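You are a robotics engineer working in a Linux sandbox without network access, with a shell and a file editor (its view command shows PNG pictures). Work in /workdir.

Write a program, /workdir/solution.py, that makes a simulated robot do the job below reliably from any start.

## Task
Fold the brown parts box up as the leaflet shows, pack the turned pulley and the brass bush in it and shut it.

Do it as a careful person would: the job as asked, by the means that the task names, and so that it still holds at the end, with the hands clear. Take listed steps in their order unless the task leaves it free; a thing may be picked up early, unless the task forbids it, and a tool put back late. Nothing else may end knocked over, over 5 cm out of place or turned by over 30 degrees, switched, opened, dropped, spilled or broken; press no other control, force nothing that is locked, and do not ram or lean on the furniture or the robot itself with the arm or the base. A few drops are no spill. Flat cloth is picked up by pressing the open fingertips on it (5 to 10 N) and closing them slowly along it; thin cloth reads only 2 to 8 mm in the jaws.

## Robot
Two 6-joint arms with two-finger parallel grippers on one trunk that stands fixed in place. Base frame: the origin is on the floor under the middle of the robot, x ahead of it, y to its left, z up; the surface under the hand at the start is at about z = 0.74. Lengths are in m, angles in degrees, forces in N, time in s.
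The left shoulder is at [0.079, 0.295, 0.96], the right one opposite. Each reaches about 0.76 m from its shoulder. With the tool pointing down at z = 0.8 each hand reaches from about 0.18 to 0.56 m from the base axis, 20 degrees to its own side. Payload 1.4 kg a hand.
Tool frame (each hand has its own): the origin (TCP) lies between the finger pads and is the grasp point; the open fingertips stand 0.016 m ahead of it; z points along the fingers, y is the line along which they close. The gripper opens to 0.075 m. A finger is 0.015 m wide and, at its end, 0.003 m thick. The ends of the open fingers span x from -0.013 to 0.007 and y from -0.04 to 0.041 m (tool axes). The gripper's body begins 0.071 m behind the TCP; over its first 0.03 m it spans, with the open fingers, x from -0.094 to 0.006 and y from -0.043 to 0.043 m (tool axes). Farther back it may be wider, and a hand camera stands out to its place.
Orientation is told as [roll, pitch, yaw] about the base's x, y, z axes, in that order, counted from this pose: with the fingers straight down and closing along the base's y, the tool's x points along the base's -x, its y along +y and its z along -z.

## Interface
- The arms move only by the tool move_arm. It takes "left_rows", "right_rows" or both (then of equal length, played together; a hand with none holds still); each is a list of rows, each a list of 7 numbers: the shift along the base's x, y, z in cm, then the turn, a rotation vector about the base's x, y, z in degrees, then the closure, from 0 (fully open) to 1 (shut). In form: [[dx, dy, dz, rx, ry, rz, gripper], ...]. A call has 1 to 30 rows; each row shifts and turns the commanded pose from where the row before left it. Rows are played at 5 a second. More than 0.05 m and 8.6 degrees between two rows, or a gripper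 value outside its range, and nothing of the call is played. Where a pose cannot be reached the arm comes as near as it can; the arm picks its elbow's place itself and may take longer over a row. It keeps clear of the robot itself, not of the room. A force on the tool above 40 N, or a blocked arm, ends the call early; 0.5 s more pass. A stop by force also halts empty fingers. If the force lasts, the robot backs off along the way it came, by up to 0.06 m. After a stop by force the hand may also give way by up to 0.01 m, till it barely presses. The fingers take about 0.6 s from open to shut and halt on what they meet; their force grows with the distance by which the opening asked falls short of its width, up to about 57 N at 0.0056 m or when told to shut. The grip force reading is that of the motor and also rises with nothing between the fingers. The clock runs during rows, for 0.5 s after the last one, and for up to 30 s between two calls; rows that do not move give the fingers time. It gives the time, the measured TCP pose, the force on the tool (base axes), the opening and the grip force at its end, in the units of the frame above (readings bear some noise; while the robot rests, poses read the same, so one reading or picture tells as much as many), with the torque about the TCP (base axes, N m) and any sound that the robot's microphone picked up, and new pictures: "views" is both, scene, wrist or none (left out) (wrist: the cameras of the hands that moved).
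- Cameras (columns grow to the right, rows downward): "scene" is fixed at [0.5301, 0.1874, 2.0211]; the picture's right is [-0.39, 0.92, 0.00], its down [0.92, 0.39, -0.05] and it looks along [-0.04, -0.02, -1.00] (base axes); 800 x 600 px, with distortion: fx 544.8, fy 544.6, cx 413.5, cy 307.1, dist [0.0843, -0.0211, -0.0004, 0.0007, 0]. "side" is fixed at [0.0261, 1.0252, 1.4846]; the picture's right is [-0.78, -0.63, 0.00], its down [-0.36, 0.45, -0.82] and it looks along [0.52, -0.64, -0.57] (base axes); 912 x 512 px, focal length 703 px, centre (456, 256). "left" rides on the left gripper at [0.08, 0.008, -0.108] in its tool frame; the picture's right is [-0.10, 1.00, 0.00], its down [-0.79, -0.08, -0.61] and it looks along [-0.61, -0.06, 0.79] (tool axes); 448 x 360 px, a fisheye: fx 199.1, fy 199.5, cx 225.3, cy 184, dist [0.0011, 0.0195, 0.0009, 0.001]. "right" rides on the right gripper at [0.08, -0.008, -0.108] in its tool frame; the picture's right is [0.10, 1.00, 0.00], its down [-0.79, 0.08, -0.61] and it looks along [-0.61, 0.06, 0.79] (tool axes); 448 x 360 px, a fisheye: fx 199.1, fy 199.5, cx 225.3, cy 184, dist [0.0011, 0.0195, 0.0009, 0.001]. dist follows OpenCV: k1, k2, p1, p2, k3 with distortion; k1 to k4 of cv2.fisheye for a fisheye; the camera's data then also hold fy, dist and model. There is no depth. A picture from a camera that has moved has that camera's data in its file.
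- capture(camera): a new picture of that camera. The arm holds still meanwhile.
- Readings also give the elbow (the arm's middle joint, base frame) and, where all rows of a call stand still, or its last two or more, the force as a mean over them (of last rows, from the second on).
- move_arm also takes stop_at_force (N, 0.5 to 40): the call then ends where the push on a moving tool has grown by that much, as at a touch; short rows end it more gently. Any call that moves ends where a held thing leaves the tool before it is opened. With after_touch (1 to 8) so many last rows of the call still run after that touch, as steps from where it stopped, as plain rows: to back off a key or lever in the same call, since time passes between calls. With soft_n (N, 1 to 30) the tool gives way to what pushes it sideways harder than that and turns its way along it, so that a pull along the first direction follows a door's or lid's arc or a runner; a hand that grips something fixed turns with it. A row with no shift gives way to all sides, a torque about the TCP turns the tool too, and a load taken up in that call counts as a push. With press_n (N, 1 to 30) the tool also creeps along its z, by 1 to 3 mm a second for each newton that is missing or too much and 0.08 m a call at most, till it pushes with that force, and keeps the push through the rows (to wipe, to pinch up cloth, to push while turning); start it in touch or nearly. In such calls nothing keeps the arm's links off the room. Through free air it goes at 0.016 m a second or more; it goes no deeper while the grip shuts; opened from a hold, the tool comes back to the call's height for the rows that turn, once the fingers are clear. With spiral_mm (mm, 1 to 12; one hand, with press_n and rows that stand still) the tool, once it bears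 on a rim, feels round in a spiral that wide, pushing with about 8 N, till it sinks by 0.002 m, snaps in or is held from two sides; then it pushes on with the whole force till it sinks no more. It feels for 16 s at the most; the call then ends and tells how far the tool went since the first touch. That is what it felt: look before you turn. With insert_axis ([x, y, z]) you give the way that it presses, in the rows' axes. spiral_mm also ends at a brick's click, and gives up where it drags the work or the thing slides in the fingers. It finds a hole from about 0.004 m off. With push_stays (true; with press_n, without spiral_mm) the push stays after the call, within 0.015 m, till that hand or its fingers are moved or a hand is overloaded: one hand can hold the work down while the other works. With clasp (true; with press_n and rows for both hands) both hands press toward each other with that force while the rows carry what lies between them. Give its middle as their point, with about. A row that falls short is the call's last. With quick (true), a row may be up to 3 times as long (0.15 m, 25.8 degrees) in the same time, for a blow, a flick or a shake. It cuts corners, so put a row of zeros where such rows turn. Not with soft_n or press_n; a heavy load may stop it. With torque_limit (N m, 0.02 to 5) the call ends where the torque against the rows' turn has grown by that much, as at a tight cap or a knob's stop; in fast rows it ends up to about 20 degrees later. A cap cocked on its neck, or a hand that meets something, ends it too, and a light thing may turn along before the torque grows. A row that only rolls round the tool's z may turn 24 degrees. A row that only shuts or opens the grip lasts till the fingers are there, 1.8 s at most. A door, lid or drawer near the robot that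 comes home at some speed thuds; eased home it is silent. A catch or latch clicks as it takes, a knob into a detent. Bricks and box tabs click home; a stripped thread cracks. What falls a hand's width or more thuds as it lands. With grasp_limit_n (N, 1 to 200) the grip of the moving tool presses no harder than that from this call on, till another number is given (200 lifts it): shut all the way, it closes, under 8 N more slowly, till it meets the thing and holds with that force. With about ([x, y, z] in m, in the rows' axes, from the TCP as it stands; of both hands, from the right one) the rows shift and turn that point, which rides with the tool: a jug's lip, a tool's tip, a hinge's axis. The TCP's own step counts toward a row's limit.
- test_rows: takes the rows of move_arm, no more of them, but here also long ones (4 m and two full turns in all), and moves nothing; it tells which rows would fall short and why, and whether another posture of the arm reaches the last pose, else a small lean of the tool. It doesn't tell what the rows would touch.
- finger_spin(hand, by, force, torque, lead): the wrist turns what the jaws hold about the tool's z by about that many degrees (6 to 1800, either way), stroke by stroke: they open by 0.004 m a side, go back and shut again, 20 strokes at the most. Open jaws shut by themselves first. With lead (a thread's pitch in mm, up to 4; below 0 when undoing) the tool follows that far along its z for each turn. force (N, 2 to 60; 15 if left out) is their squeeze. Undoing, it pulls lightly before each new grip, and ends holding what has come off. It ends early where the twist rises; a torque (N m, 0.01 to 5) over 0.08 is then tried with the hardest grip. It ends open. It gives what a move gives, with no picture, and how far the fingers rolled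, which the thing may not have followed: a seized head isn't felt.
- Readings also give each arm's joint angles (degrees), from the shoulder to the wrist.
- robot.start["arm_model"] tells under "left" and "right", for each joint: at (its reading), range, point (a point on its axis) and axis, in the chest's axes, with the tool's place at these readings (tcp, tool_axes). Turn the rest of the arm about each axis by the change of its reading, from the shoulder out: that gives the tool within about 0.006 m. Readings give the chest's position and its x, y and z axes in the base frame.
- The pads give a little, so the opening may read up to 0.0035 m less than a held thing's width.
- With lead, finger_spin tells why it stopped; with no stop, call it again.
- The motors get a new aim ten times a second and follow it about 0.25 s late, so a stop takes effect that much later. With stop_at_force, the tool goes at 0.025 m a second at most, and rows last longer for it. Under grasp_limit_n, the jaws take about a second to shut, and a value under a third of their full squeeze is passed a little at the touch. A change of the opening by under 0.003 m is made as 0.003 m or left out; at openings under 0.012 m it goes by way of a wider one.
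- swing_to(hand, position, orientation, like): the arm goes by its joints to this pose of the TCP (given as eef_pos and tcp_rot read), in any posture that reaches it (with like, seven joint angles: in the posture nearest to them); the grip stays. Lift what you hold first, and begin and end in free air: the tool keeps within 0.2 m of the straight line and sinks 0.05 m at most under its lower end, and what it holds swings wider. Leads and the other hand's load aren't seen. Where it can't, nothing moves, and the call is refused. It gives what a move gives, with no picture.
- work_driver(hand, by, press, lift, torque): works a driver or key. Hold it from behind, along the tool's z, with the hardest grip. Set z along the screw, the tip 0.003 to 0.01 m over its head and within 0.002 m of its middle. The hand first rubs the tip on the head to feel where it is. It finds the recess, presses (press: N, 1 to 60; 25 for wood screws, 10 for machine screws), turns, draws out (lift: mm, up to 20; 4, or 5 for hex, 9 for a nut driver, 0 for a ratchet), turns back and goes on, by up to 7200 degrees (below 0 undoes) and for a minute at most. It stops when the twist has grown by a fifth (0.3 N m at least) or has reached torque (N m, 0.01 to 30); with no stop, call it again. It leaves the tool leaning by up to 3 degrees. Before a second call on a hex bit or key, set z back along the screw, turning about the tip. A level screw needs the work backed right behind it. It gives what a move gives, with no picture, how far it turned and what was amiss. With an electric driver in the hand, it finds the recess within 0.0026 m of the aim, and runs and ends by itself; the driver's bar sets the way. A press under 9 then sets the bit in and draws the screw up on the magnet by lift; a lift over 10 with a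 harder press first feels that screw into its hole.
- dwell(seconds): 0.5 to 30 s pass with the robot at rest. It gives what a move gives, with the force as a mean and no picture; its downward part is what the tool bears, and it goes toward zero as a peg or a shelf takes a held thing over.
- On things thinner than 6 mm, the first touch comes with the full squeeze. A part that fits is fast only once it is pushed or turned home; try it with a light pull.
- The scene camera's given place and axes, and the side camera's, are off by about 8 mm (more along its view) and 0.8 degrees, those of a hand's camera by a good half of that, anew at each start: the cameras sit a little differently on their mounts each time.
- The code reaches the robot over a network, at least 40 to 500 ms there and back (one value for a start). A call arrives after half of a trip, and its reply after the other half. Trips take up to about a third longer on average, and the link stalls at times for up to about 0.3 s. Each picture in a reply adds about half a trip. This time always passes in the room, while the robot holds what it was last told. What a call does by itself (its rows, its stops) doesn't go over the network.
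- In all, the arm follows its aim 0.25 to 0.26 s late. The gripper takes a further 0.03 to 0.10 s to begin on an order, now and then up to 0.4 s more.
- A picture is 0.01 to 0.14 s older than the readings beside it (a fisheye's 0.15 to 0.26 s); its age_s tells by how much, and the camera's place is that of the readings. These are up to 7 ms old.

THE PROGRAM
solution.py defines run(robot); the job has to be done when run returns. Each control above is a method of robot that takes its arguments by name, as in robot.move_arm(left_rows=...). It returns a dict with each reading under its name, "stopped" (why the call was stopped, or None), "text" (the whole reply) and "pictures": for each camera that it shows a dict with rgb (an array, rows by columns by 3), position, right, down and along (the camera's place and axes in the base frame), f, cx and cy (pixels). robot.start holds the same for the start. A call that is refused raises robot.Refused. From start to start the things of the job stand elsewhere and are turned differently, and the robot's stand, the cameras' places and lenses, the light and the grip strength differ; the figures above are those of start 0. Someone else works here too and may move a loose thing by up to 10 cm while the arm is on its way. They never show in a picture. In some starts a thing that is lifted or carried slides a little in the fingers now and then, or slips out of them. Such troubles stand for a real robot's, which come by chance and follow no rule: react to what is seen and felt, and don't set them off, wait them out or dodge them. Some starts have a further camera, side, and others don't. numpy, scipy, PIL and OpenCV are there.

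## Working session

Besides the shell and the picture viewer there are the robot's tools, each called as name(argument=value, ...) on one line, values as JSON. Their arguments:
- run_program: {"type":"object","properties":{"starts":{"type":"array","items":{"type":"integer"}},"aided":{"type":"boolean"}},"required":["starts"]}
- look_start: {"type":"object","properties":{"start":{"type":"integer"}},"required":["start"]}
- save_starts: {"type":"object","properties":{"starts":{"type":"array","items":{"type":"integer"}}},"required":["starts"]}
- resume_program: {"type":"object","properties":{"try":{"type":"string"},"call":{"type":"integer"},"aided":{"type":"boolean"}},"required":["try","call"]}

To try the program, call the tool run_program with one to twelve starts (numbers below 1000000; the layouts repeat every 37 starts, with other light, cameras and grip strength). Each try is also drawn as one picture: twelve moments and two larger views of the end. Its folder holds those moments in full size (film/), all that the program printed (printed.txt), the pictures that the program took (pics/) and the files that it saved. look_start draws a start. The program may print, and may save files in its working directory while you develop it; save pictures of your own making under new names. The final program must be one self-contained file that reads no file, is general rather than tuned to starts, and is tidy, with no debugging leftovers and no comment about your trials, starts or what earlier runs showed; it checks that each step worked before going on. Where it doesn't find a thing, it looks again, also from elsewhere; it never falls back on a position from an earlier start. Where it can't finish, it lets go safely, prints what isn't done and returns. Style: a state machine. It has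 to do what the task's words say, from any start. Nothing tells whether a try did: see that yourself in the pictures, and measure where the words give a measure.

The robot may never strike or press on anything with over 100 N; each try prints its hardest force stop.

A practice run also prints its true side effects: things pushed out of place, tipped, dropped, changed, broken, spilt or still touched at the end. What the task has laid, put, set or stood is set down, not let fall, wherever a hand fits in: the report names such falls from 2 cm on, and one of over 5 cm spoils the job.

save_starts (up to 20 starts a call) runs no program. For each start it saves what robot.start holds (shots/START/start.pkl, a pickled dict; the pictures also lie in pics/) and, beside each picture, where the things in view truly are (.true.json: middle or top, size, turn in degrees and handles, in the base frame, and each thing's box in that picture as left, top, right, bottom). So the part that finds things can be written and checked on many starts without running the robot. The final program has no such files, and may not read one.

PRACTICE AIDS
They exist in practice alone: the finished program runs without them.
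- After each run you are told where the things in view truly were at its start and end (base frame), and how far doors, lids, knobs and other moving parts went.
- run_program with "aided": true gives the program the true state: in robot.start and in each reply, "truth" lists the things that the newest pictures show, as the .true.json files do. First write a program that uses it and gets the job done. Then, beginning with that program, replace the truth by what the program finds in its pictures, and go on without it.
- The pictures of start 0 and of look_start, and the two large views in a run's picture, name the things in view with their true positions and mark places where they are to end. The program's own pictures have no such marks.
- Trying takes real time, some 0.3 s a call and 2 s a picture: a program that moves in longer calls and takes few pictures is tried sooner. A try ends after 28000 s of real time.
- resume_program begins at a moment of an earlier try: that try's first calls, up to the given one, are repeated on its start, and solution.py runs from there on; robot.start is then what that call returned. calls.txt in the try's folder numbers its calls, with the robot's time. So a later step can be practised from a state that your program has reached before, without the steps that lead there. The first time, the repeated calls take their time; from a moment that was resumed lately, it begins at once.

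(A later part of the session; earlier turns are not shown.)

```bash
cd /workdir; for s in 3924 3945 3955 3922 3931 3957 3923 3927 3933 3935 3954 3951; do echo "== $s"; awk '/===== back_wall/{f=1} f' runs/137_start$s/out.txt | grep -v '^ *$' | head -9 | cut -c1-220; done
```

```text
== 3924
 395  915.0 ===== back_wall
 398  919.7 locate v75 r OK  m168 c0.01 s0.00 [354.5 -57.9 -0.5] mv [1.8 -0.3 0.2] err [-5.5 -5.9 -0.5]
 399  924.9  go r [10.0 -48.5 35.0] miss [-1.1 -0.1 21.9] op 30.0 /1 F [-0.9 0.4 14.3]
 400  926.7  go r [10.0 -58.0 35.0] miss [-0.5 0.3 23.1] op 4.9 /50 F [1.1 0.7 11.8]
 400  926.7 SETBACK the jaws have missed the front wall @ enter:1869 back_wall:2086
 401  926.7 TRUE setback [360.0 -51.0 0.5]  ls90 rs90 lfe90 rfe90 fw90 wt84 iw95
 401  926.7 back_off
 408  937.6 ===== back_wall
 410  942.1 locate v76 l OK  m195 c0.00 s0.00 [352.7 -54.3 -0.6] mv [-1.8 3.6 -0.1] err [-7.3 -7.3 -1.1] |  | T 
== 3945
 379  941.0 ===== back_wall
 382  946.0 locate v74 r OK  m162 c0.00 s0.00 [355.1 -59.7 -0.2] mv [1.8 -0.2 0.1] err [-6.9 -9.7 -1.4]
 383  951.6  go r [10.0 -48.5 35.0] miss [0.2 0.2 23.3] op 30.1 /0 F [0.8 -0.4 14.7]
 384  953.7  go r [10.0 -58.0 35.0] miss [0.7 0.7 24.6] op 4.9 /60 F [0.2 0.2 12.9]
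 384  953.7 SETBACK the jaws have missed the front wall @ enter:1869 back_wall:2086
 385  953.7 TRUE setback [362.0 -48.0 1.3]  ls90 rs90 lfe90 rfe90 fw90 wt85 iw94
 385  953.7 back_off
 392  966.3 ===== back_wall
 394  971.0 locate v75 l OK  m182 c0.00 s0.00 [354.7 -57.6 -0.2] mv [-0.4 2.1 -0.1] err [-7.3 -9.6 -1.5] |  | T 
== 3955
 382  838.6 ===== back_wall
 385  842.7 locate v72 r OK  m163 c0.00 s0.01 [356.4 -59.7 0.1] mv [2.5 -0.0 0.1] err [2.4 -0.7 0.3]
 386  847.7  go r [10.0 -48.5 35.0] miss [-0.7 0.5 23.1] op 30.0 /0 F [0.4 -0.4 14.3]
 387  849.5  go r [10.0 -58.0 35.0] miss [-0.2 1.4 23.5] op 4.8 /59 F [0.2 -0.6 10.5]
 387  849.5 SETBACK the jaws have missed the front wall @ enter:1869 back_wall:2086
 388  849.5 TRUE setback [354.0 -56.0 -0.2]  lfe90 rfe90 fw90 wt83 iw97
 388  849.5 back_off
 395  860.3 ===== back_wall
 397  864.8 locate v73 l OK  m188 c0.01 s0.00 [356.1 -56.6 0.1] mv [-0.3 3.1 0.0] err [2.1 -0.6 0.3] |  | T 
== 3922
 368  798.3 ===== back_wall
 371  802.5 locate v72 r OK  m128 c0.00 s0.01 [360.6 -54.0 -0.2] mv [1.7 0.7 -0.2] err [8.6 3.0 0.8]
 372  807.3  go r [10.0 -48.5 35.0] miss [-1.5 0.3 23.7] op 30.1 /1 F [0.5 0.1 14.9]
 373  809.1  go r [10.0 -58.0 35.0] miss [-1.7 2.0 23.4] op 5.0 /57 F [1.1 0.4 11.7]
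 373  809.1 SETBACK the jaws have missed the front wall @ enter:1869 back_wall:2086
 374  809.1 TRUE setback [352.0 -53.0 -1.0]  lfe90 rfe90 fw90 wt84 iw95
 374  809.1 back_off
 381  818.5 ===== back_wall
 383  823.0 locate v73 l OK  m176 c0.00 s0.00 [360.7 -47.6 0.2] mv [0.1 6.5 0.4] err [8.7 2.4 0.9] |  | T 
== 3931
 369  850.6 ===== back_wall
 372  855.0 locate v72 r OK  m171 c0.00 s0.00 [357.1 -61.6 -0.3] mv [3.0 0.2 0.2] err [4.1 -1.6 0.2]
 373  860.0  go r [10.0 -48.5 35.0] miss [0.8 -0.6 0.1] op 30.0 /0 F [-0.1 0.6 0.7]
 374  861.9  go r [10.0 -58.0 35.0] miss [2.2 1.4 0.0] op 8.5 /57 F [2.6 1.7 0.4]
 376  866.2  go l [0.0 304.6 13.0] miss [-2.3 2.9 -3.3] op 0.0 /44 F [0.4 0.5 0.1]
 377  867.9  go r [10.0 -69.1 34.8] miss [1.4 -3.8 0.5] op 8.5 /57 F [2.1 0.9 -0.4]
 378  869.4  go l [0.0 269.6 13.0] miss [-1.3 3.2 -2.9] op 0.0 /44 F [1.3 1.2 -1.1]
 379  871.5  go r [10.0 -58.0 35.0] miss [3.4 0.5 -0.7] op 8.5 /57 F [-1.3 -0.7 11.9]
 380  878.3  go l [0.0 51.0 201.3] miss [-1.0 2.3 -3.0] op 0.0 /44 F [-2.4 2.6 0.1]
== 3957
 397  918.1 ===== back_wall
 400  922.5 locate v78 r OK  m170 c0.00 s0.00 [354.5 -61.5 -1.1] mv [1.8 0.3 0.2] err [-9.5 -3.5 -0.8]
 401  927.6  go r [10.0 -48.5 35.0] miss [0.4 -1.1 -1.7] op 30.0 /0 F [-0.4 0.2 0.3]
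 402  929.4  go r [10.0 -58.0 35.0] miss [2.8 1.4 -1.9] op 8.7 /57 F [1.5 1.9 -0.2]
 404  933.4  go l [0.0 304.6 13.0] miss [-1.5 2.0 -3.0] op 0.0 /44 F [-0.1 -0.0 1.2]
 405  935.1  go r [10.0 -69.1 34.8] miss [0.9 -5.8 -2.2] op 8.5 /57 F [1.1 0.5 0.0]
 406  936.5  go l [0.0 269.6 13.0] miss [-0.6 3.4 -4.5] op 0.0 /44 F [1.8 0.1 -1.3]
 407  938.3  go r [10.0 -58.0 35.0] miss [2.2 1.2 -3.5] op 8.5 /57 F [-1.1 -0.3 11.2]
 408  945.0  go l [0.0 51.0 201.3] miss [-1.6 2.3 -3.4] op 0.0 /44 F [-2.1 1.6 -0.7]
== 3923
 381  829.3 ===== back_wall
 384  833.4 locate v77 r OK  m169 c0.00 s0.00 [356.5 -57.8 -0.3] mv [1.2 -0.1 -0.4] err [8.5 2.2 0.4]
 385  838.3  go r [10.0 -48.5 35.0] miss [0.8 -2.9 -0.4] op 30.1 /0 F [-0.1 0.2 0.6]
 386  840.1  go r [10.0 -58.0 35.0] miss [0.9 -0.9 -1.0] op 8.6 /59 F [1.4 1.2 -0.8]
 388  844.1  go l [0.0 304.6 13.0] miss [-1.5 4.8 -1.7] op 0.0 /45 F [-0.8 1.1 1.4]
 389  845.6  go r [10.0 -69.1 34.8] miss [0.6 -5.7 -0.6] op 8.6 /59 F [1.4 0.4 0.5]
 390  847.0  go l [0.0 269.6 13.0] miss [-1.8 2.8 -1.9] op 0.0 /45 F [1.1 0.7 -1.5]
 391  849.0  go r [10.0 -58.0 35.0] miss [2.3 1.8 -1.4] op 8.6 /59 F [-0.6 -1.3 13.4]
 392  855.7  go l [0.0 51.0 201.3] miss [-0.4 2.3 -2.8] op 0.0 /45 F [-2.4 1.5 -1.0]
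== 3927
 391  925.1 ===== back_wall
 391  925.1 carry_box [335.0 -65.0 0.0]
 394  930.9  locate v75 r OK  m148 c0.01 s0.00 [360.1 -57.1 0.5] mv [2.3 0.7 0.3] err [9.1 6.9 1.5]
 395  933.6   go r [91.5 0.0 38.0] miss [1.5 -3.9 0.8] op 40.0 /0 F [-0.0 -0.2 0.6]
 396  935.8   go r [91.5 0.0 38.0] miss [3.0 -2.7 -0.3] op 2.2 /56 F [-0.7 -0.5 4.2]
 398  938.4   go r [91.5 0.0 38.0] miss [2.6 -4.6 -2.2] op 25.0 /0 F [1.3 0.8 0.4]
 401  943.2  locate v76 r OK  m165 c0.00 s0.00 [339.3 -66.0 0.1] mv [4.3 -1.0 0.1] err [6.3 6.0 1.6]
 404  948.4 locate v77 r OK  m166 c0.01 s0.00 [340.9 -66.7 -0.1] mv [1.6 -0.7 -0.2] err [7.9 5.3 1.4]
 405  953.8  go r [10.0 -48.5 35.0] miss [2.4 -2.6 -1.5] op 30.1 /0 F [0.7 0.6 0.7]
== 3933
 377  911.6 ===== back_wall
 380  916.5 locate v78 r OK  m162 c0.00 s0.00 [357.8 -61.3 0.5] mv [1.8 0.1 0.2] err [-6.2 -4.3 -0.6]
 381  922.0  go r [10.0 -48.5 35.0] miss [0.6 -0.3 1.4] op 30.0 /0 F [0.7 0.1 1.3]
 382  923.9  go r [10.0 -58.0 35.0] miss [1.1 2.7 1.4] op 8.6 /50 F [1.5 2.1 1.6]
 384  928.3  go l [0.0 304.6 13.0] miss [-0.9 1.1 -2.1] op 0.0 /38 F [0.7 -0.3 0.7]
 385  930.0  go r [10.0 -69.1 34.8] miss [-0.8 -2.9 1.2] op 8.6 /50 F [2.0 -0.3 1.0]
 386  931.6  go l [0.0 269.6 13.0] miss [-1.0 2.5 -4.3] op 0.0 /38 F [1.6 1.1 -0.6]
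 387  933.6  go r [10.0 -58.0 35.0] miss [1.7 3.9 -0.5] op 8.6 /50 F [-0.3 0.8 12.3]
 388  940.4  go l [0.0 51.0 201.3] miss [-0.6 3.5 -3.9] op 0.0 /37 F [-2.6 1.9 -0.5]
== 3935
 390  838.2 ===== back_wall
 393  842.3 locate v77 r OK  m132 c0.01 s0.00 [357.5 -61.6 -0.9] mv [1.8 -0.6 -0.2] err [3.5 4.4 0.9]
 394  847.2  go r [10.0 -48.5 35.0] miss [0.5 -2.2 -0.3] op 30.0 /0 F [-0.3 0.5 1.2]
 395  849.0  go r [10.0 -58.0 35.0] miss [0.1 -1.3 -1.0] op 8.9 /57 F [1.5 2.2 0.8]
 397  852.9  go l [0.0 304.6 13.0] miss [-3.3 1.2 -2.9] op 0.0 /43 F [-0.1 -0.6 0.8]
 398  854.5  go r [10.0 -69.1 34.8] miss [1.2 -5.0 0.1] op 8.5 /57 F [1.8 1.7 -0.1]
 399  855.9  go l [0.0 269.6 13.0] miss [-2.8 2.5 -3.7] op 0.0 /44 F [0.7 1.2 -0.1]
 400  857.8  go r [10.0 -58.0 35.0] miss [3.8 0.4 -1.4] op 8.5 /57 F [-0.2 -0.5 11.8]
 401  864.7  go l [0.0 51.0 201.3] miss [-1.1 2.2 -2.8] op 0.0 /43 F [-2.1 2.8 0.3]
== 3954
 469 1016.6 ===== back_wall
 472 1021.0 locate v87 r OK  m170 c0.00 s0.00 [357.5 -79.0 0.6] mv [-1.3 0.1 -0.1] err [0.5 2.0 0.1]
 473 1026.2  go r [10.0 -48.5 35.0] miss [1.6 -1.8 -0.3] op 29.9 /0 F [0.3 -0.7 1.2]
 474 1028.1  go r [10.0 -58.0 35.0] miss [2.1 1.9 -0.2] op 8.6 /50 F [1.7 1.6 1.6]
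 476 1032.3  go l [0.0 304.6 13.0] miss [-2.5 2.5 -3.1] op 0.0 /38 F [0.5 1.1 1.9]
 477 1034.0  go r [10.0 -69.1 34.8] miss [0.3 -3.5 -0.3] op 8.6 /50 F [1.3 0.7 0.5]
 478 1035.5  go l [0.0 269.6 13.0] miss [-0.7 3.9 -1.8] op 0.0 /38 F [2.7 0.8 -0.8]
 479 1037.3  go r [10.0 -58.0 35.0] miss [3.6 3.3 -1.3] op 8.6 /50 F [-2.5 -1.3 12.1]
 480 1044.1  go l [0.0 51.0 201.3] miss [-0.3 4.0 -3.9] op 0.0 /38 F [-2.5 2.4 0.2]
== 3951
 382  983.6 ===== back_wall
 382  983.6 carry_box [295.0 -5.0 0.0]
 385  989.8  locate v70 r OK  m108 c0.01 s0.00 [357.7 -77.1 0.5] mv [2.0 -0.7 0.3] err [15.7 3.9 1.0]
 386  992.9   go r [91.5 0.0 38.0] miss [-1.4 -3.4 2.5] op 40.1 /0 F [0.5 -0.5 0.3]
 387  994.9   go r [91.5 0.0 38.0] miss [1.1 -1.6 1.6] op 2.0 /53 F [0.8 0.3 3.8]
 389 1000.9   go r [91.5 0.0 38.0] miss [2.5 -1.3 1.5] op 25.2 /0 F [-0.9 -0.3 0.7]
 392 1005.7  locate v71 r OK  m139 c0.00 s0.00 [298.1 -5.4 0.5] mv [3.1 -0.4 0.5] err [13.1 4.6 1.2]
 395 1011.3 locate v72 r OK  m158 c0.00 s0.01 [298.4 -5.1 0.4] mv [0.3 0.4 -0.1] err [13.4 4.9 1.2]
 396 1017.0  go r [10.0 -48.5 35.0] miss [-0.1 -0.7 1.7] op 29.9 /0 F [1.0 -0.6 1.5]
```

```bash
cd /workdir; for s in 3933 3935; do echo "== $s"; awk '/===== wings_and_flap/{f=1} /===== pack/{f=0} f' runs/137_start$s/out.txt | grep -v '^ *$' | cut -c1-200 | head -120; done
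```

```text
== 3933
 398  968.2 ===== wings_and_flap
 398  968.2 carry_box [365.0 -110.0 15.0]
 401  978.8  locate v80 r FAIL  m38 c0.05 s0.01 [356.2 -57.7 1.4] mv [0.0 0.0 0.0] err [-8.8 -2.7 -0.8]
 403  981.4  locate v81 r OK  m46 c0.04 s0.01 [358.0 -61.3 1.9] mv [1.8 -3.7 0.5] err [-7.0 -6.3 -0.3]
 404  984.2   go r [91.5 0.0 38.0] miss [-0.9 1.9 1.7] op 40.2 /0 F [0.2 0.5 0.5]
 405  986.3   go r [91.5 0.0 38.0] miss [0.1 2.0 -1.3] op 2.0 /50 F [-0.1 1.0 3.1]
 407  990.2   go r [91.5 0.0 38.0] miss [-2.8 -0.2 -6.8] op 25.0 /0 F [0.9 -0.4 -0.1]
 410  995.6  locate v82 r OK  m119 c0.00 s0.00 [364.1 -109.0 15.8] mv [-0.9 1.0 0.8] err [-7.9 -3.0 -0.5]
 410  995.6 turn_in right wing
 413 1000.2   locate v83 r OK  m140 c0.00 s0.00 [363.8 -108.5 15.8] mv [-0.2 0.5 0.0] err [-8.2 -2.5 -0.4]
 415 1005.5   HOLD wings_and_flap [0.0 -59.0 61.0] [0.8 1.0 -1.4] op 5.1
 417 1008.8  locate v84 l OK  m111 c0.01 s0.00 [364.7 -108.3 15.6] mv [0.8 0.2 -0.2] err [-7.3 -3.3 -0.6]
 418 1011.9   go l [119.0 158.5 91.8] miss [-0.6 3.3 1.1] op 54.6 /0 F [0.4 0.1 0.6]
 419 1013.7   go l [119.0 158.5 91.8] miss [0.4 2.1 -1.0] op 2.0 /50 F [-0.0 1.5 2.5]
 421 1022.4   go l [56.6 115.0 123.1] miss [-0.6 5.0 -1.0] op 2.3 /50 F [1.8 -0.4 2.0]
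 423 1031.1   TRUE held [371.0 -104.0 16.2]  rbe88 iw99 bw56 l4 fl-20 rw157
 424 1034.8   go l [82.6 136.9 115.0] miss [-1.2 3.2 -1.0] op 2.0 /50 F [-1.9 1.5 1.3]
 425 1036.2   go l [82.6 136.9 115.0] miss [0.6 1.0 0.2] op 30.0 /0 F [-1.0 1.3 0.7]
 426 1037.8   go l [81.3 162.8 151.7] miss [0.5 1.1 -3.9] op 30.0 /0 F [-0.3 -0.6 -1.1]
 430 1047.5  locate v85 l OK  m124 c0.00 s0.00 [362.9 -109.2 14.8] mv [-1.8 -0.9 -0.9] err [-8.1 -6.2 -1.4] | fl-13 bw39 rw90 | T fl-9 bw40 rw94
 430 1047.5 carry_box [430.0 -65.0 -8.0]
 434 1060.6  locate v86 r OK  m92 c0.02 s0.00 [363.7 -107.6 16.0] mv [0.8 1.6 1.2] err [-7.3 -4.6 -0.2]
 435 1063.4   go r [-91.5 0.0 38.0] miss [-4.2 -0.8 -0.8] op 40.2 /0 F [0.2 0.0 -0.3]
 436 1065.4   go r [-91.5 0.0 38.0] miss [-0.6 1.2 -2.1] op 2.0 /50 F [0.3 -0.1 3.3]
 438 1070.0   go r [-91.5 0.0 38.0] miss [0.3 1.1 -0.1] op 25.0 /0 F [-0.5 -1.1 -0.7]
 441 1074.4  locate v87 r OK  m154 c0.01 s0.00 [431.2 -61.6 -7.0] mv [1.2 3.4 1.0] err [-5.8 -4.6 -0.4]
 441 1074.4 turn_in left wing
 444 1078.9   locate v88 r OK  m138 c0.01 s0.03 [429.9 -60.5 -7.0] mv [-1.3 1.1 -0.1] err [-7.1 -3.5 -0.5]
 446 1084.3   HOLD wings_and_flap [0.0 -59.0 61.0] [-0.7 -0.3 -2.4] op 5.1
 448 1087.8  locate v89 l OK  m156 c0.02 s0.00 [430.0 -62.2 -7.1] mv [0.1 -1.7 -0.1] err [-7.0 -5.2 -0.6]
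 449 1091.0   go l [-119.0 164.7 84.7] miss [-5.0 2.0 -2.5] op 54.6 /0 F [-1.3 -0.1 1.2]
 450 1092.9   go l [-119.0 164.7 84.7] miss [-1.7 2.0 -1.3] op 2.3 /50 F [-2.6 1.7 2.1]
 451 1098.4   go l [-82.5 146.4 108.0] miss [1.9 2.7 0.5] op 2.3 /50 F [-1.4 0.5 1.4]
 453 1107.1   TRUE held [437.0 -56.0 -6.8]  lbe88 l2 fl-9 lw97
 454 1109.9   go l [-104.8 147.9 105.4] miss [1.0 2.6 0.9] op 2.3 /50 F [1.8 -0.9 1.3]
 455 1111.3   go l [-104.8 147.9 105.4] miss [0.7 2.8 0.4] op 30.0 /0 F [1.7 0.3 -0.7]
 456 1112.9   go l [-115.7 169.1 143.5] miss [1.8 1.0 -2.2] op 30.0 /0 F [-0.1 -0.0 -1.6]
 460 1122.8  locate v90 l OK  m168 c0.00 s0.00 [429.2 -61.4 -7.7] mv [-0.8 0.8 -0.6] err [-7.8 -4.4 -1.1] | fl-10 bw37 lw24 | T fl-9 bw37 lw56
 460 1122.8 SETBACK the left wing has sprung back @ enter:1869 wings_and_flap:2110
 461 1122.8 TRUE setback   bw37 l0 lw56 rw94
 461 1122.8 back_off
 467 1134.6 ===== wings_and_flap
 467 1134.6 turn_in left wing
 470 1138.7   locate v91 r OK  m109 c0.02 s0.06 [430.1 -61.4 -7.3] mv [0.9 -0.0 0.4] err [-6.9 -4.4 -0.7]
 472 1144.1   HOLD wings_and_flap [0.0 -59.0 61.0] [-2.6 0.1 -2.8] op 5.1
 474 1147.2  locate v92 l OK  m199 c0.01 s0.00 [429.7 -61.1 -7.6] mv [-0.4 0.4 -0.3] err [-7.3 -4.1 -1.0]
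 475 1150.4   go l [-116.2 159.6 91.5] miss [3.6 2.5 8.1] op 55.0 /1 F [-4.0 3.9 6.1]
 476 1152.4   go l [-116.2 159.6 91.5] miss [13.7 1.9 11.1] op 0.0 /38 F [-3.5 4.2 4.5]
 476 1152.4 SETBACK the left hand has missed the card @ enter:1869 wings_and_flap:2109 turn_in:2122 pinch_card:1599
 477 1152.4 TRUE setback   l18 lw79
 477 1152.4 back_off
 485 1167.9 ===== wings_and_flap
 485 1167.9 turn_in left wing
 488 1172.0   locate v93 r OK  m125 c0.02 s0.03 [432.8 -59.1 -8.6] mv [3.1 2.0 -1.0] err [-6.2 -4.1 -0.6]
 490 1177.4   HOLD wings_and_flap [0.0 -59.0 61.0] [-2.0 0.2 -2.7] op 5.1
 492 1180.5  locate v94 l OK  m196 c0.02 s0.00 [432.2 -57.0 -8.5] mv [-0.6 2.1 0.1] err [-6.8 -2.0 -0.5]
 493 1183.7   go l [-116.2 159.6 91.5] miss [-4.4 1.0 -1.2] op 54.6 /0 F [-0.7 0.2 0.4]
 494 1185.7   go l [-116.2 159.6 91.5] miss [-1.9 2.6 -2.4] op 2.0 /50 F [-3.7 5.0 3.5]
 495 1189.9   go l [-82.5 146.4 108.0] miss [4.1 1.1 2.9] op 2.0 /50 F [-0.7 0.3 0.7]
 497 1198.7   TRUE held [440.0 -51.0 -8.2]  l7 lw96
 498 1201.5   go l [-104.8 151.5 102.4] miss [-3.4 1.6 0.4] op 2.0 /51 F [-0.8 0.6 0.8]
 499 1202.9   go l [-104.8 151.5 102.4] miss [1.0 2.1 1.1] op 30.0 /0 F [0.3 0.7 -0.9]
 500 1204.5   go l [-115.7 173.9 139.8] miss [2.3 0.3 0.2] op 30.0 /0 F [-0.7 -0.3 -0.8]
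 504 1214.3  locate v95 l OK  m160 c0.01 s0.00 [433.5 -56.0 -9.0] mv [1.2 1.0 -0.5] err [-6.5 -5.0 -0.7] | fl-6 bw30 lw75 | T fl-8 bw27 lw56
 504 1214.3 carry_box [430.0 -65.0 -8.0]
 507 1223.9  locate v96 r OK  m99 c0.01 s0.05 [434.5 -58.3 -8.9] mv [1.0 -2.3 0.1] err [-5.5 -7.3 -0.6]
 508 1226.6   go r [-91.5 0.0 38.0] miss [-2.6 -2.3 0.7] op 40.2 /0 F [-0.7 -0.0 0.3]
 509 1228.5   go r [-91.5 0.0 38.0] miss [-0.9 -0.4 -0.6] op 2.0 /50 F [-0.1 -0.1 2.9]
 511 1231.4   go r [-91.5 0.0 38.0] miss [-1.4 -1.0 -3.6] op 25.0 /0 F [0.6 1.7 -0.3]
 514 1235.8  locate v97 r OK  m126 c0.00 s0.07 [431.5 -57.9 -6.8] mv [1.5 7.1 1.2] err [-6.5 -3.9 -0.4]
 514 1235.8 turn_in left wing
 517 1240.3   locate v98 r OK  m134 c0.00 s0.07 [430.2 -57.9 -6.7] mv [-1.3 0.0 0.1] err [-7.8 -3.9 -0.3]
 519 1245.8   HOLD wings_and_flap [0.0 -59.0 61.0] [-3.0 0.2 -2.7] op 5.1
 521 1250.8  locate v99 l OK  m112 c0.01 s0.08 [430.8 -57.0 -7.9] mv [0.6 0.8 -1.2] err [-7.2 -4.0 -1.4]
 522 1254.0   go l [-95.3 161.2 94.1] miss [-3.5 1.3 -0.6] op 55.4 /0 F [-0.2 -0.1 0.3]
 523 1256.0   go l [-95.3 161.2 94.1] miss [-1.5 1.2 -1.4] op 2.0 /50 F [-1.1 1.9 1.3]
 524 1260.8   go l [-56.6 115.0 123.1] miss [0.9 7.3 1.9] op 2.3 /50 F [-6.4 2.3 0.3]
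 526 1269.6   TRUE held   bw57 l6 fl-17 lw156
 527 1273.2   go l [-82.6 160.8 94.8] miss [1.0 5.0 -0.2] op 2.0 /50 F [2.9 1.6 0.4]
 528 1274.6   go l [-82.6 160.8 94.8] miss [2.0 2.5 1.6] op 30.0 /0 F [0.8 -0.1 -0.4]
 529 1276.2   go l [-81.3 194.4 124.7] miss [0.4 0.7 -2.1] op 30.0 /0 F [-0.5 -0.6 -0.5]
 533 1286.0  locate v100 l OK  m165 c0.01 s0.00 [432.6 -53.1 -8.0] mv [1.8 3.9 -0.2] err [-6.4 -5.1 -1.0] | bw30 lw96 | T bw27 lw93
 533 1286.0 carry_box [355.0 -65.0 0.0]
 536 1293.5  locate v101 l OK  m99 c0.01 s0.00 [432.4 -55.0 -7.9] mv [-0.2 -1.9 0.1] err [-6.6 -7.0 -0.9]
 537 1296.4   go l [-91.5 0.0 38.0] miss [0.6 2.2 2.7] op 40.2 /0 F [0.4 0.1 0.1]
 538 1298.4   go l [-91.5 0.0 38.0] miss [0.9 1.7 -0.6] op 2.0 /50 F [0.2 0.7 3.7]
 540 1302.5   go l [-91.5 0.0 38.0] miss [2.4 2.1 -3.0] op 25.0 /0 F [1.0 -1.1 0.0]
 543 1307.7  locate v102 l OK  m119 c0.01 s0.00 [358.2 -65.9 -0.7] mv [3.2 -0.9 -0.7] err [-7.8 -5.9 -1.0]
 543 1307.7 turn_in flap
 546 1315.6   locate v103 r OK  m162 c0.02 s0.00 [359.0 -63.3 -0.2] mv [0.8 2.6 0.6] err [-7.0 -3.3 -0.5]
 548 1321.1   HOLD wings_and_flap [0.0 -59.0 61.0] [-3.7 -0.9 -3.6] op 5.1
 550 1324.7  locate v104 l OK  m147 c0.03 s0.00 [358.8 -63.1 0.2] mv [-0.2 0.2 0.4] err [-7.2 -4.1 -0.3]
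 551 1327.9   go l [0.0 235.6 103.0] miss [-4.2 0.3 0.5] op 55.0 /0 F [-0.4 0.2 0.7]
 552 1329.9   go l [0.0 235.6 103.0] miss [-0.8 0.4 -0.3] op 2.3 /50 F [-1.0 3.5 2.4]
 553 1335.3   go l [0.0 197.7 97.8] miss [2.7 0.1 2.9] op 2.3 /50 F [-1.6 1.8 0.6]
 555 1344.1   TRUE held [367.0 -57.0 -0.3]  bw21 l8 fl99 lw93
 556 1346.9   go l [0.0 209.4 118.1] miss [0.8 2.1 0.0] op 2.3 /49 F [1.8 -1.1 0.4]
 557 1348.2   go l [0.0 209.4 118.1] miss [1.1 -0.9 0.6] op 30.0 /0 F [1.1 -1.0 0.0]
 558 1349.8   go l [-10.9 209.6 161.7] miss [1.8 1.1 -1.5] op 30.0 /0 F [0.5 -0.0 -1.3]
 562 1358.0  locate v105 l OK  m131 c0.01 s0.01 [359.9 -61.5 -1.2] mv [1.1 1.6 -1.4] err [-6.1 -6.5 -1.4] | fl57 bw29 | T fl58 bw27
== 3935
 411  891.1 ===== wings_and_flap
 411  891.1 carry_box [365.0 -110.0 15.0]
 415  903.5  locate v79 r OK  m103 c0.05 s0.00 [362.6 -60.2 -0.9] mv [4.2 -0.3 0.7] err [4.6 5.8 1.0]
 416  905.8   go r [91.5 0.0 38.0] miss [-2.8 -0.8 1.6] op 40.0 /0 F [-0.4 -0.4 0.4]
 417  907.5   go r [91.5 0.0 38.0] miss [-1.0 1.0 0.1] op 2.2 /57 F [0.4 1.1 4.1]
 419  910.6   go r [91.5 0.0 38.0] miss [-1.4 0.3 -1.9] op 25.2 /0 F [0.9 0.1 0.1]
 422  915.6  locate v80 r OK  m171 c0.01 s0.00 [360.4 -110.8 14.5] mv [-4.6 -0.8 -0.5] err [2.4 5.2 0.9]
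 422  915.6 turn_in right wing
 425  920.1   locate v81 r OK  m178 c0.01 s0.00 [361.9 -110.4 14.4] mv [1.4 0.4 -0.1] err [3.9 5.6 0.7]
 427  924.8   HOLD wings_and_flap [0.0 -59.0 61.0] [-1.1 -0.8 -1.0] op 5.2
 429  927.8  locate v82 l OK  m121 c0.01 s0.00 [363.0 -113.9 14.5] mv [1.2 -3.5 0.1] err [5.0 1.1 1.0]
 430  930.5   go l [119.0 160.9 89.1] miss [-3.0 2.6 -0.9] op 54.8 /0 F [-0.0 -0.9 1.0]
 431  932.3   go l [119.0 160.9 89.1] miss [-1.0 1.5 -0.8] op 2.2 /57 F [0.3 2.2 2.9]
 433  940.5   go l [56.6 115.0 123.1] miss [-0.3 9.5 -4.9] op 2.2 /57 F [2.4 -1.9 0.8]
 435  949.0   TRUE held [357.0 -113.0 14.1]  rs90 rbe88 iw100 bw56 l4 fl-19 rw156
 436  952.1   go l [82.6 139.9 112.9] miss [-2.3 5.6 -2.6] op 2.2 /57 F [-0.9 1.8 1.1]
 437  953.3   go l [82.6 139.9 112.9] miss [-1.6 2.9 -1.8] op 30.0 /0 F [-0.9 1.4 0.2]
 438  954.7   go l [81.3 166.8 149.0] miss [-0.7 0.7 -2.8] op 30.0 /0 F [-0.8 0.0 -0.4]
 442  964.1  locate v83 l OK  m156 c0.00 s0.00 [360.3 -109.0 14.7] mv [-2.7 4.9 0.2] err [4.3 2.0 0.5] | fl-8 bw40 rw89 | T fl-8 bw40 rw93
 442  964.1 carry_box [430.0 -65.0 -8.0]
 446  976.9  locate v84 r OK  m119 c0.01 s0.00 [360.0 -106.1 15.2] mv [-0.3 2.9 0.5] err [4.0 4.9 1.0]
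 447  979.3   go r [-91.5 0.0 38.0] miss [-4.3 -4.7 -0.0] op 40.0 /0 F [-0.7 0.5 0.1]
 448  981.0   go r [-91.5 0.0 38.0] miss [-0.5 -2.3 -0.6] op 2.2 /58 F [0.3 -1.0 3.5]
 450  984.6   go r [-91.5 0.0 38.0] miss [-2.0 -0.8 1.3] op 25.2 /0 F [-1.4 -0.4 0.3]
 453  988.5  locate v85 r OK  m150 c0.00 s0.00 [427.3 -63.2 -8.1] mv [-2.7 1.8 -0.1] err [5.3 6.8 1.0]
 453  988.5 turn_in left wing
 456  992.5   locate v86 r OK  m168 c0.00 s0.01 [427.0 -62.9 -8.0] mv [-0.3 0.4 0.0] err [5.0 7.1 1.0]
 458  997.1   HOLD wings_and_flap [0.0 -59.0 61.0] [-0.7 -1.9 -1.3] op 5.2
 460 1000.3  locate v87 l OK  m168 c0.02 s0.00 [424.4 -63.1 -10.0] mv [-2.6 -0.3 -1.9] err [2.4 5.9 -0.9]
 461 1003.2   go l [-119.0 163.3 86.3] miss [-2.7 2.2 -2.8] op 54.4 /0 F [-1.4 1.5 0.9]
 462 1005.0   go l [-119.0 163.3 86.3] miss [-0.6 1.6 -1.7] op 2.2 /57 F [-2.7 3.9 3.2]
 463 1010.0   go l [-82.5 146.4 108.0] miss [-0.2 3.4 0.9] op 2.2 /57 F [-3.5 0.9 1.4]
 465 1018.6   TRUE held [424.0 -68.0 -9.9]  ls90 l2 fl-14 lw97
 466 1020.9   go l [-104.8 146.2 106.8] miss [0.2 2.9 0.7] op 2.2 /57 F [0.8 0.8 -0.1]
 467 1022.5   go l [-104.8 146.2 106.8] miss [-1.6 2.4 0.1] op 30.0 /0 F [1.5 0.1 -0.3]
 468 1023.8   go l [-115.7 166.8 145.3] miss [0.9 1.1 -1.2] op 30.0 /0 F [0.0 -1.2 0.0]
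 472 1033.4  locate v88 l OK  m164 c0.01 s0.00 [427.0 -60.5 -9.1] mv [2.6 2.6 0.8] err [4.0 5.5 0.4] | fl-9 bw39 lw24 | T fl-8 bw39 lw55
 472 1033.4 SETBACK the left wing has sprung back @ enter:1869 wings_and_flap:2110
 473 1033.4 TRUE setback [423.0 -66.0 -9.5]  bw39 l0 fl-8 lw55 rw93
 473 1033.4 back_off
 479 1043.6 ===== wings_and_flap
 479 1043.6 turn_in left wing
 482 1047.8   locate v89 r OK  m141 c0.02 s0.01 [427.6 -58.7 -8.5] mv [0.7 1.9 0.7] err [4.6 7.3 1.0]
 484 1052.5   HOLD wings_and_flap [0.0 -59.0 61.0] [0.0 -0.5 -1.5] op 5.2
 486 1055.3  locate v90 l OK  m181 c0.00 s0.00 [426.0 -59.5 -9.2] mv [-1.6 -0.8 -0.7] err [2.0 4.5 0.3]
 487 1058.1   go l [-116.2 156.5 94.8] miss [3.5 2.9 8.0] op 55.1 /0 F [-2.6 3.4 6.0]
 488 1059.8   go l [-116.2 156.5 94.8] miss [9.2 1.3 4.9] op 0.0 /44 F [-1.8 1.8 1.9]
 488 1059.8 SETBACK the left hand has missed the card @ enter:1869 wings_and_flap:2109 turn_in:2122 pinch_card:1599
 489 1059.8 TRUE setback [424.0 -64.0 -9.4]  l5 lw75
 489 1059.8 back_off
 497 1074.0 ===== wings_and_flap
 497 1074.0 turn_in left wing
 500 1078.4   locate v91 r OK  m139 c0.02 s0.01 [430.6 -54.7 -11.2] mv [4.6 4.8 -2.0] err [4.6 7.3 0.8]
 502 1083.2   HOLD wings_and_flap [0.0 -59.0 61.0] [-0.2 -1.5 -1.6] op 5.2
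 504 1085.8  locate v92 l OK  m195 c0.01 s0.00 [429.4 -55.4 -11.3] mv [-1.1 -0.6 -0.1] err [3.4 5.6 0.6]
 505 1088.5   go l [-116.2 156.5 94.8] miss [-4.3 1.1 -1.2] op 55.1 /0 F [-0.6 0.6 -0.2]
 506 1090.3   go l [-116.2 156.5 94.8] miss [-2.4 3.3 -2.7] op 1.9 /58 F [-2.5 5.1 4.4]
 507 1094.3   go l [-82.5 146.4 108.0] miss [4.2 2.0 3.5] op 1.9 /57 F [-1.4 1.4 2.2]
 509 1102.8   TRUE held [429.0 -57.0 -11.9]  bw31 lw96
 510 1105.1   go l [-104.8 148.0 105.4] miss [-3.5 2.7 0.9] op 1.9 /57 F [0.6 0.5 0.5]
 511 1106.3   go l [-104.8 148.0 105.4] miss [1.4 2.2 2.2] op 30.0 /0 F [0.6 0.5 -0.4]
 512 1107.6   go l [-115.7 169.2 143.5] miss [3.6 0.3 0.6] op 30.0 /0 F [0.9 -0.6 -1.4]
 516 1118.6  locate v93 l OK  m153 c0.01 s0.00 [430.6 -47.9 -11.8] mv [1.1 7.4 -0.5] err [1.6 7.1 0.6] | fl-4 bw34 lw56 | T fl-8 bw31 lw56
 516 1118.6 carry_box [430.0 -65.0 -8.0]
 519 1127.9  locate v94 r OK  m101 c0.01 s0.00 [434.0 -48.7 -11.6] mv [3.4 -0.8 0.2] err [5.0 6.3 0.7]
 520 1130.3   go r [-91.5 0.0 38.0] miss [-3.8 -1.3 -0.6] op 40.0 /0 F [0.1 0.0 -0.1]
 521 1131.8   go r [-91.5 0.0 38.0] miss [-1.9 1.4 -1.5] op 2.2 /57 F [0.8 1.4 3.9]
 523 1134.5   go r [-91.5 0.0 38.0] miss [-2.9 0.3 -2.7] op 25.2 /0 F [-0.0 1.0 -0.1]
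 526 1138.4  locate v95 r OK  m134 c0.01 s0.00 [425.9 -68.0 -8.6] mv [-4.1 -3.0 -0.6] err [2.9 3.0 0.9]
 526 1138.4 turn_in left wing
 529 1142.3   locate v96 r OK  m160 c0.00 s0.02 [426.4 -64.5 -8.5] mv [0.6 3.5 0.1] err [3.4 6.5 1.0]
 531 1147.2   HOLD wings_and_flap [0.0 -59.0 61.0] [-0.8 -2.1 -2.6] op 5.2
 533 1152.4  locate v97 l OK  m111 c0.01 s0.00 [425.0 -66.4 -9.5] mv [-1.5 -1.9 -1.0] err [2.0 3.6 -0.1]
 534 1155.2   go l [-104.9 156.1 98.0] miss [-3.7 1.9 -1.4] op 54.8 /0 F [0.3 0.6 0.1]
 535 1156.9   go l [-104.9 156.1 98.0] miss [-0.4 1.4 -1.7] op 1.9 /57 F [-0.9 1.0 2.3]
 536 1162.4   go l [-56.6 115.0 123.1] miss [1.9 6.3 1.0] op 2.2 /57 F [-4.9 2.5 -0.4]
 538 1170.9   TRUE held [425.0 -67.0 -10.6]  wt84 iw96 bw58 fl-22 lw156
 539 1174.0   go l [-82.6 153.2 102.3] miss [1.1 5.3 -0.5] op 1.9 /57 F [2.4 1.6 0.9]
 540 1175.2   go l [-82.6 153.2 102.3] miss [-0.2 2.6 -0.5] op 30.0 /0 F [1.2 -0.2 0.3]
 541 1176.7   go l [-81.3 184.4 134.7] miss [0.0 0.4 -0.8] op 30.0 /0 F [0.8 0.0 -1.1]
 545 1186.1  locate v98 l OK  m161 c0.01 s0.00 [428.5 -60.1 -9.4] mv [3.5 6.3 0.1] err [4.5 4.9 0.5] | fl-7 bw33 lw96 | T fl-10 bw32 lw93
 545 1186.1 carry_box [355.0 -65.0 0.0]
 548 1192.6  locate v99 l OK  m92 c0.00 s0.00 [428.5 -61.0 -9.3] mv [-0.0 -0.9 0.1] err [4.5 4.0 0.5]
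 549 1194.9   go l [-91.5 0.0 38.0] miss [-1.8 2.7 1.9] op 40.0 /0 F [-0.3 0.5 0.2]
 550 1196.5   go l [-91.5 0.0 38.0] miss [-0.4 1.1 0.9] op 2.2 /57 F [-1.0 -0.2 2.4]
 552 1200.2   go l [-91.5 0.0 38.0] miss [-0.5 2.0 -2.5] op 25.2 /0 F [1.1 -0.8 -0.2]
 555 1204.8  locate v100 l OK  m133 c0.01 s0.00 [357.8 -65.4 0.3] mv [2.8 -0.4 0.3] err [4.8 4.6 0.8]
 555 1204.8 turn_in flap
 558 1212.4   locate v101 r OK  m166 c0.01 s0.03 [357.6 -63.6 0.7] mv [-0.2 1.8 0.4] err [4.6 6.4 1.2]
 560 1217.0   HOLD wings_and_flap [0.0 -59.0 61.0] [-0.4 -0.4 -0.9] op 5.2
 562 1220.4  locate v102 l OK  m122 c0.02 s0.01 [357.5 -65.6 0.3] mv [-0.1 -2.0 -0.4] err [3.5 3.4 0.7]
 563 1223.0   go l [0.0 231.9 108.7] miss [-6.0 1.3 -0.7] op 54.4 /0 F [0.7 1.7 0.6]
 564 1224.8   go l [0.0 231.9 108.7] miss [-1.3 1.5 -0.2] op 2.2 /57 F [-1.7 3.0 3.3]
 565 1230.2   go l [0.0 197.7 97.8] miss [1.2 1.7 2.8] op 2.2 /57 F [-2.0 2.5 1.3]
 567 1238.7   TRUE held [354.0 -67.0 -0.8]  bw22 l6 fl99 lw93
 568 1241.0   go l [0.0 203.1 125.6] miss [-0.7 3.6 1.3] op 2.2 /57 F [1.5 -1.5 -0.7]
 569 1242.2   go l [0.0 203.1 125.6] miss [-1.3 1.2 0.4] op 30.0 /0 F [1.7 -0.4 1.0]
 570 1243.6   go l [-10.9 201.0 169.2] miss [2.6 0.5 -0.2] op 30.0 /0 F [-0.2 0.8 -1.1]
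 574 1251.3  locate v103 l OK  m139 c0.01 s0.02 [358.0 -62.3 -0.1] mv [0.6 3.3 -0.4] err [4.0 2.7 0.3] | fl72 bw32 | T fl57 bw31
```

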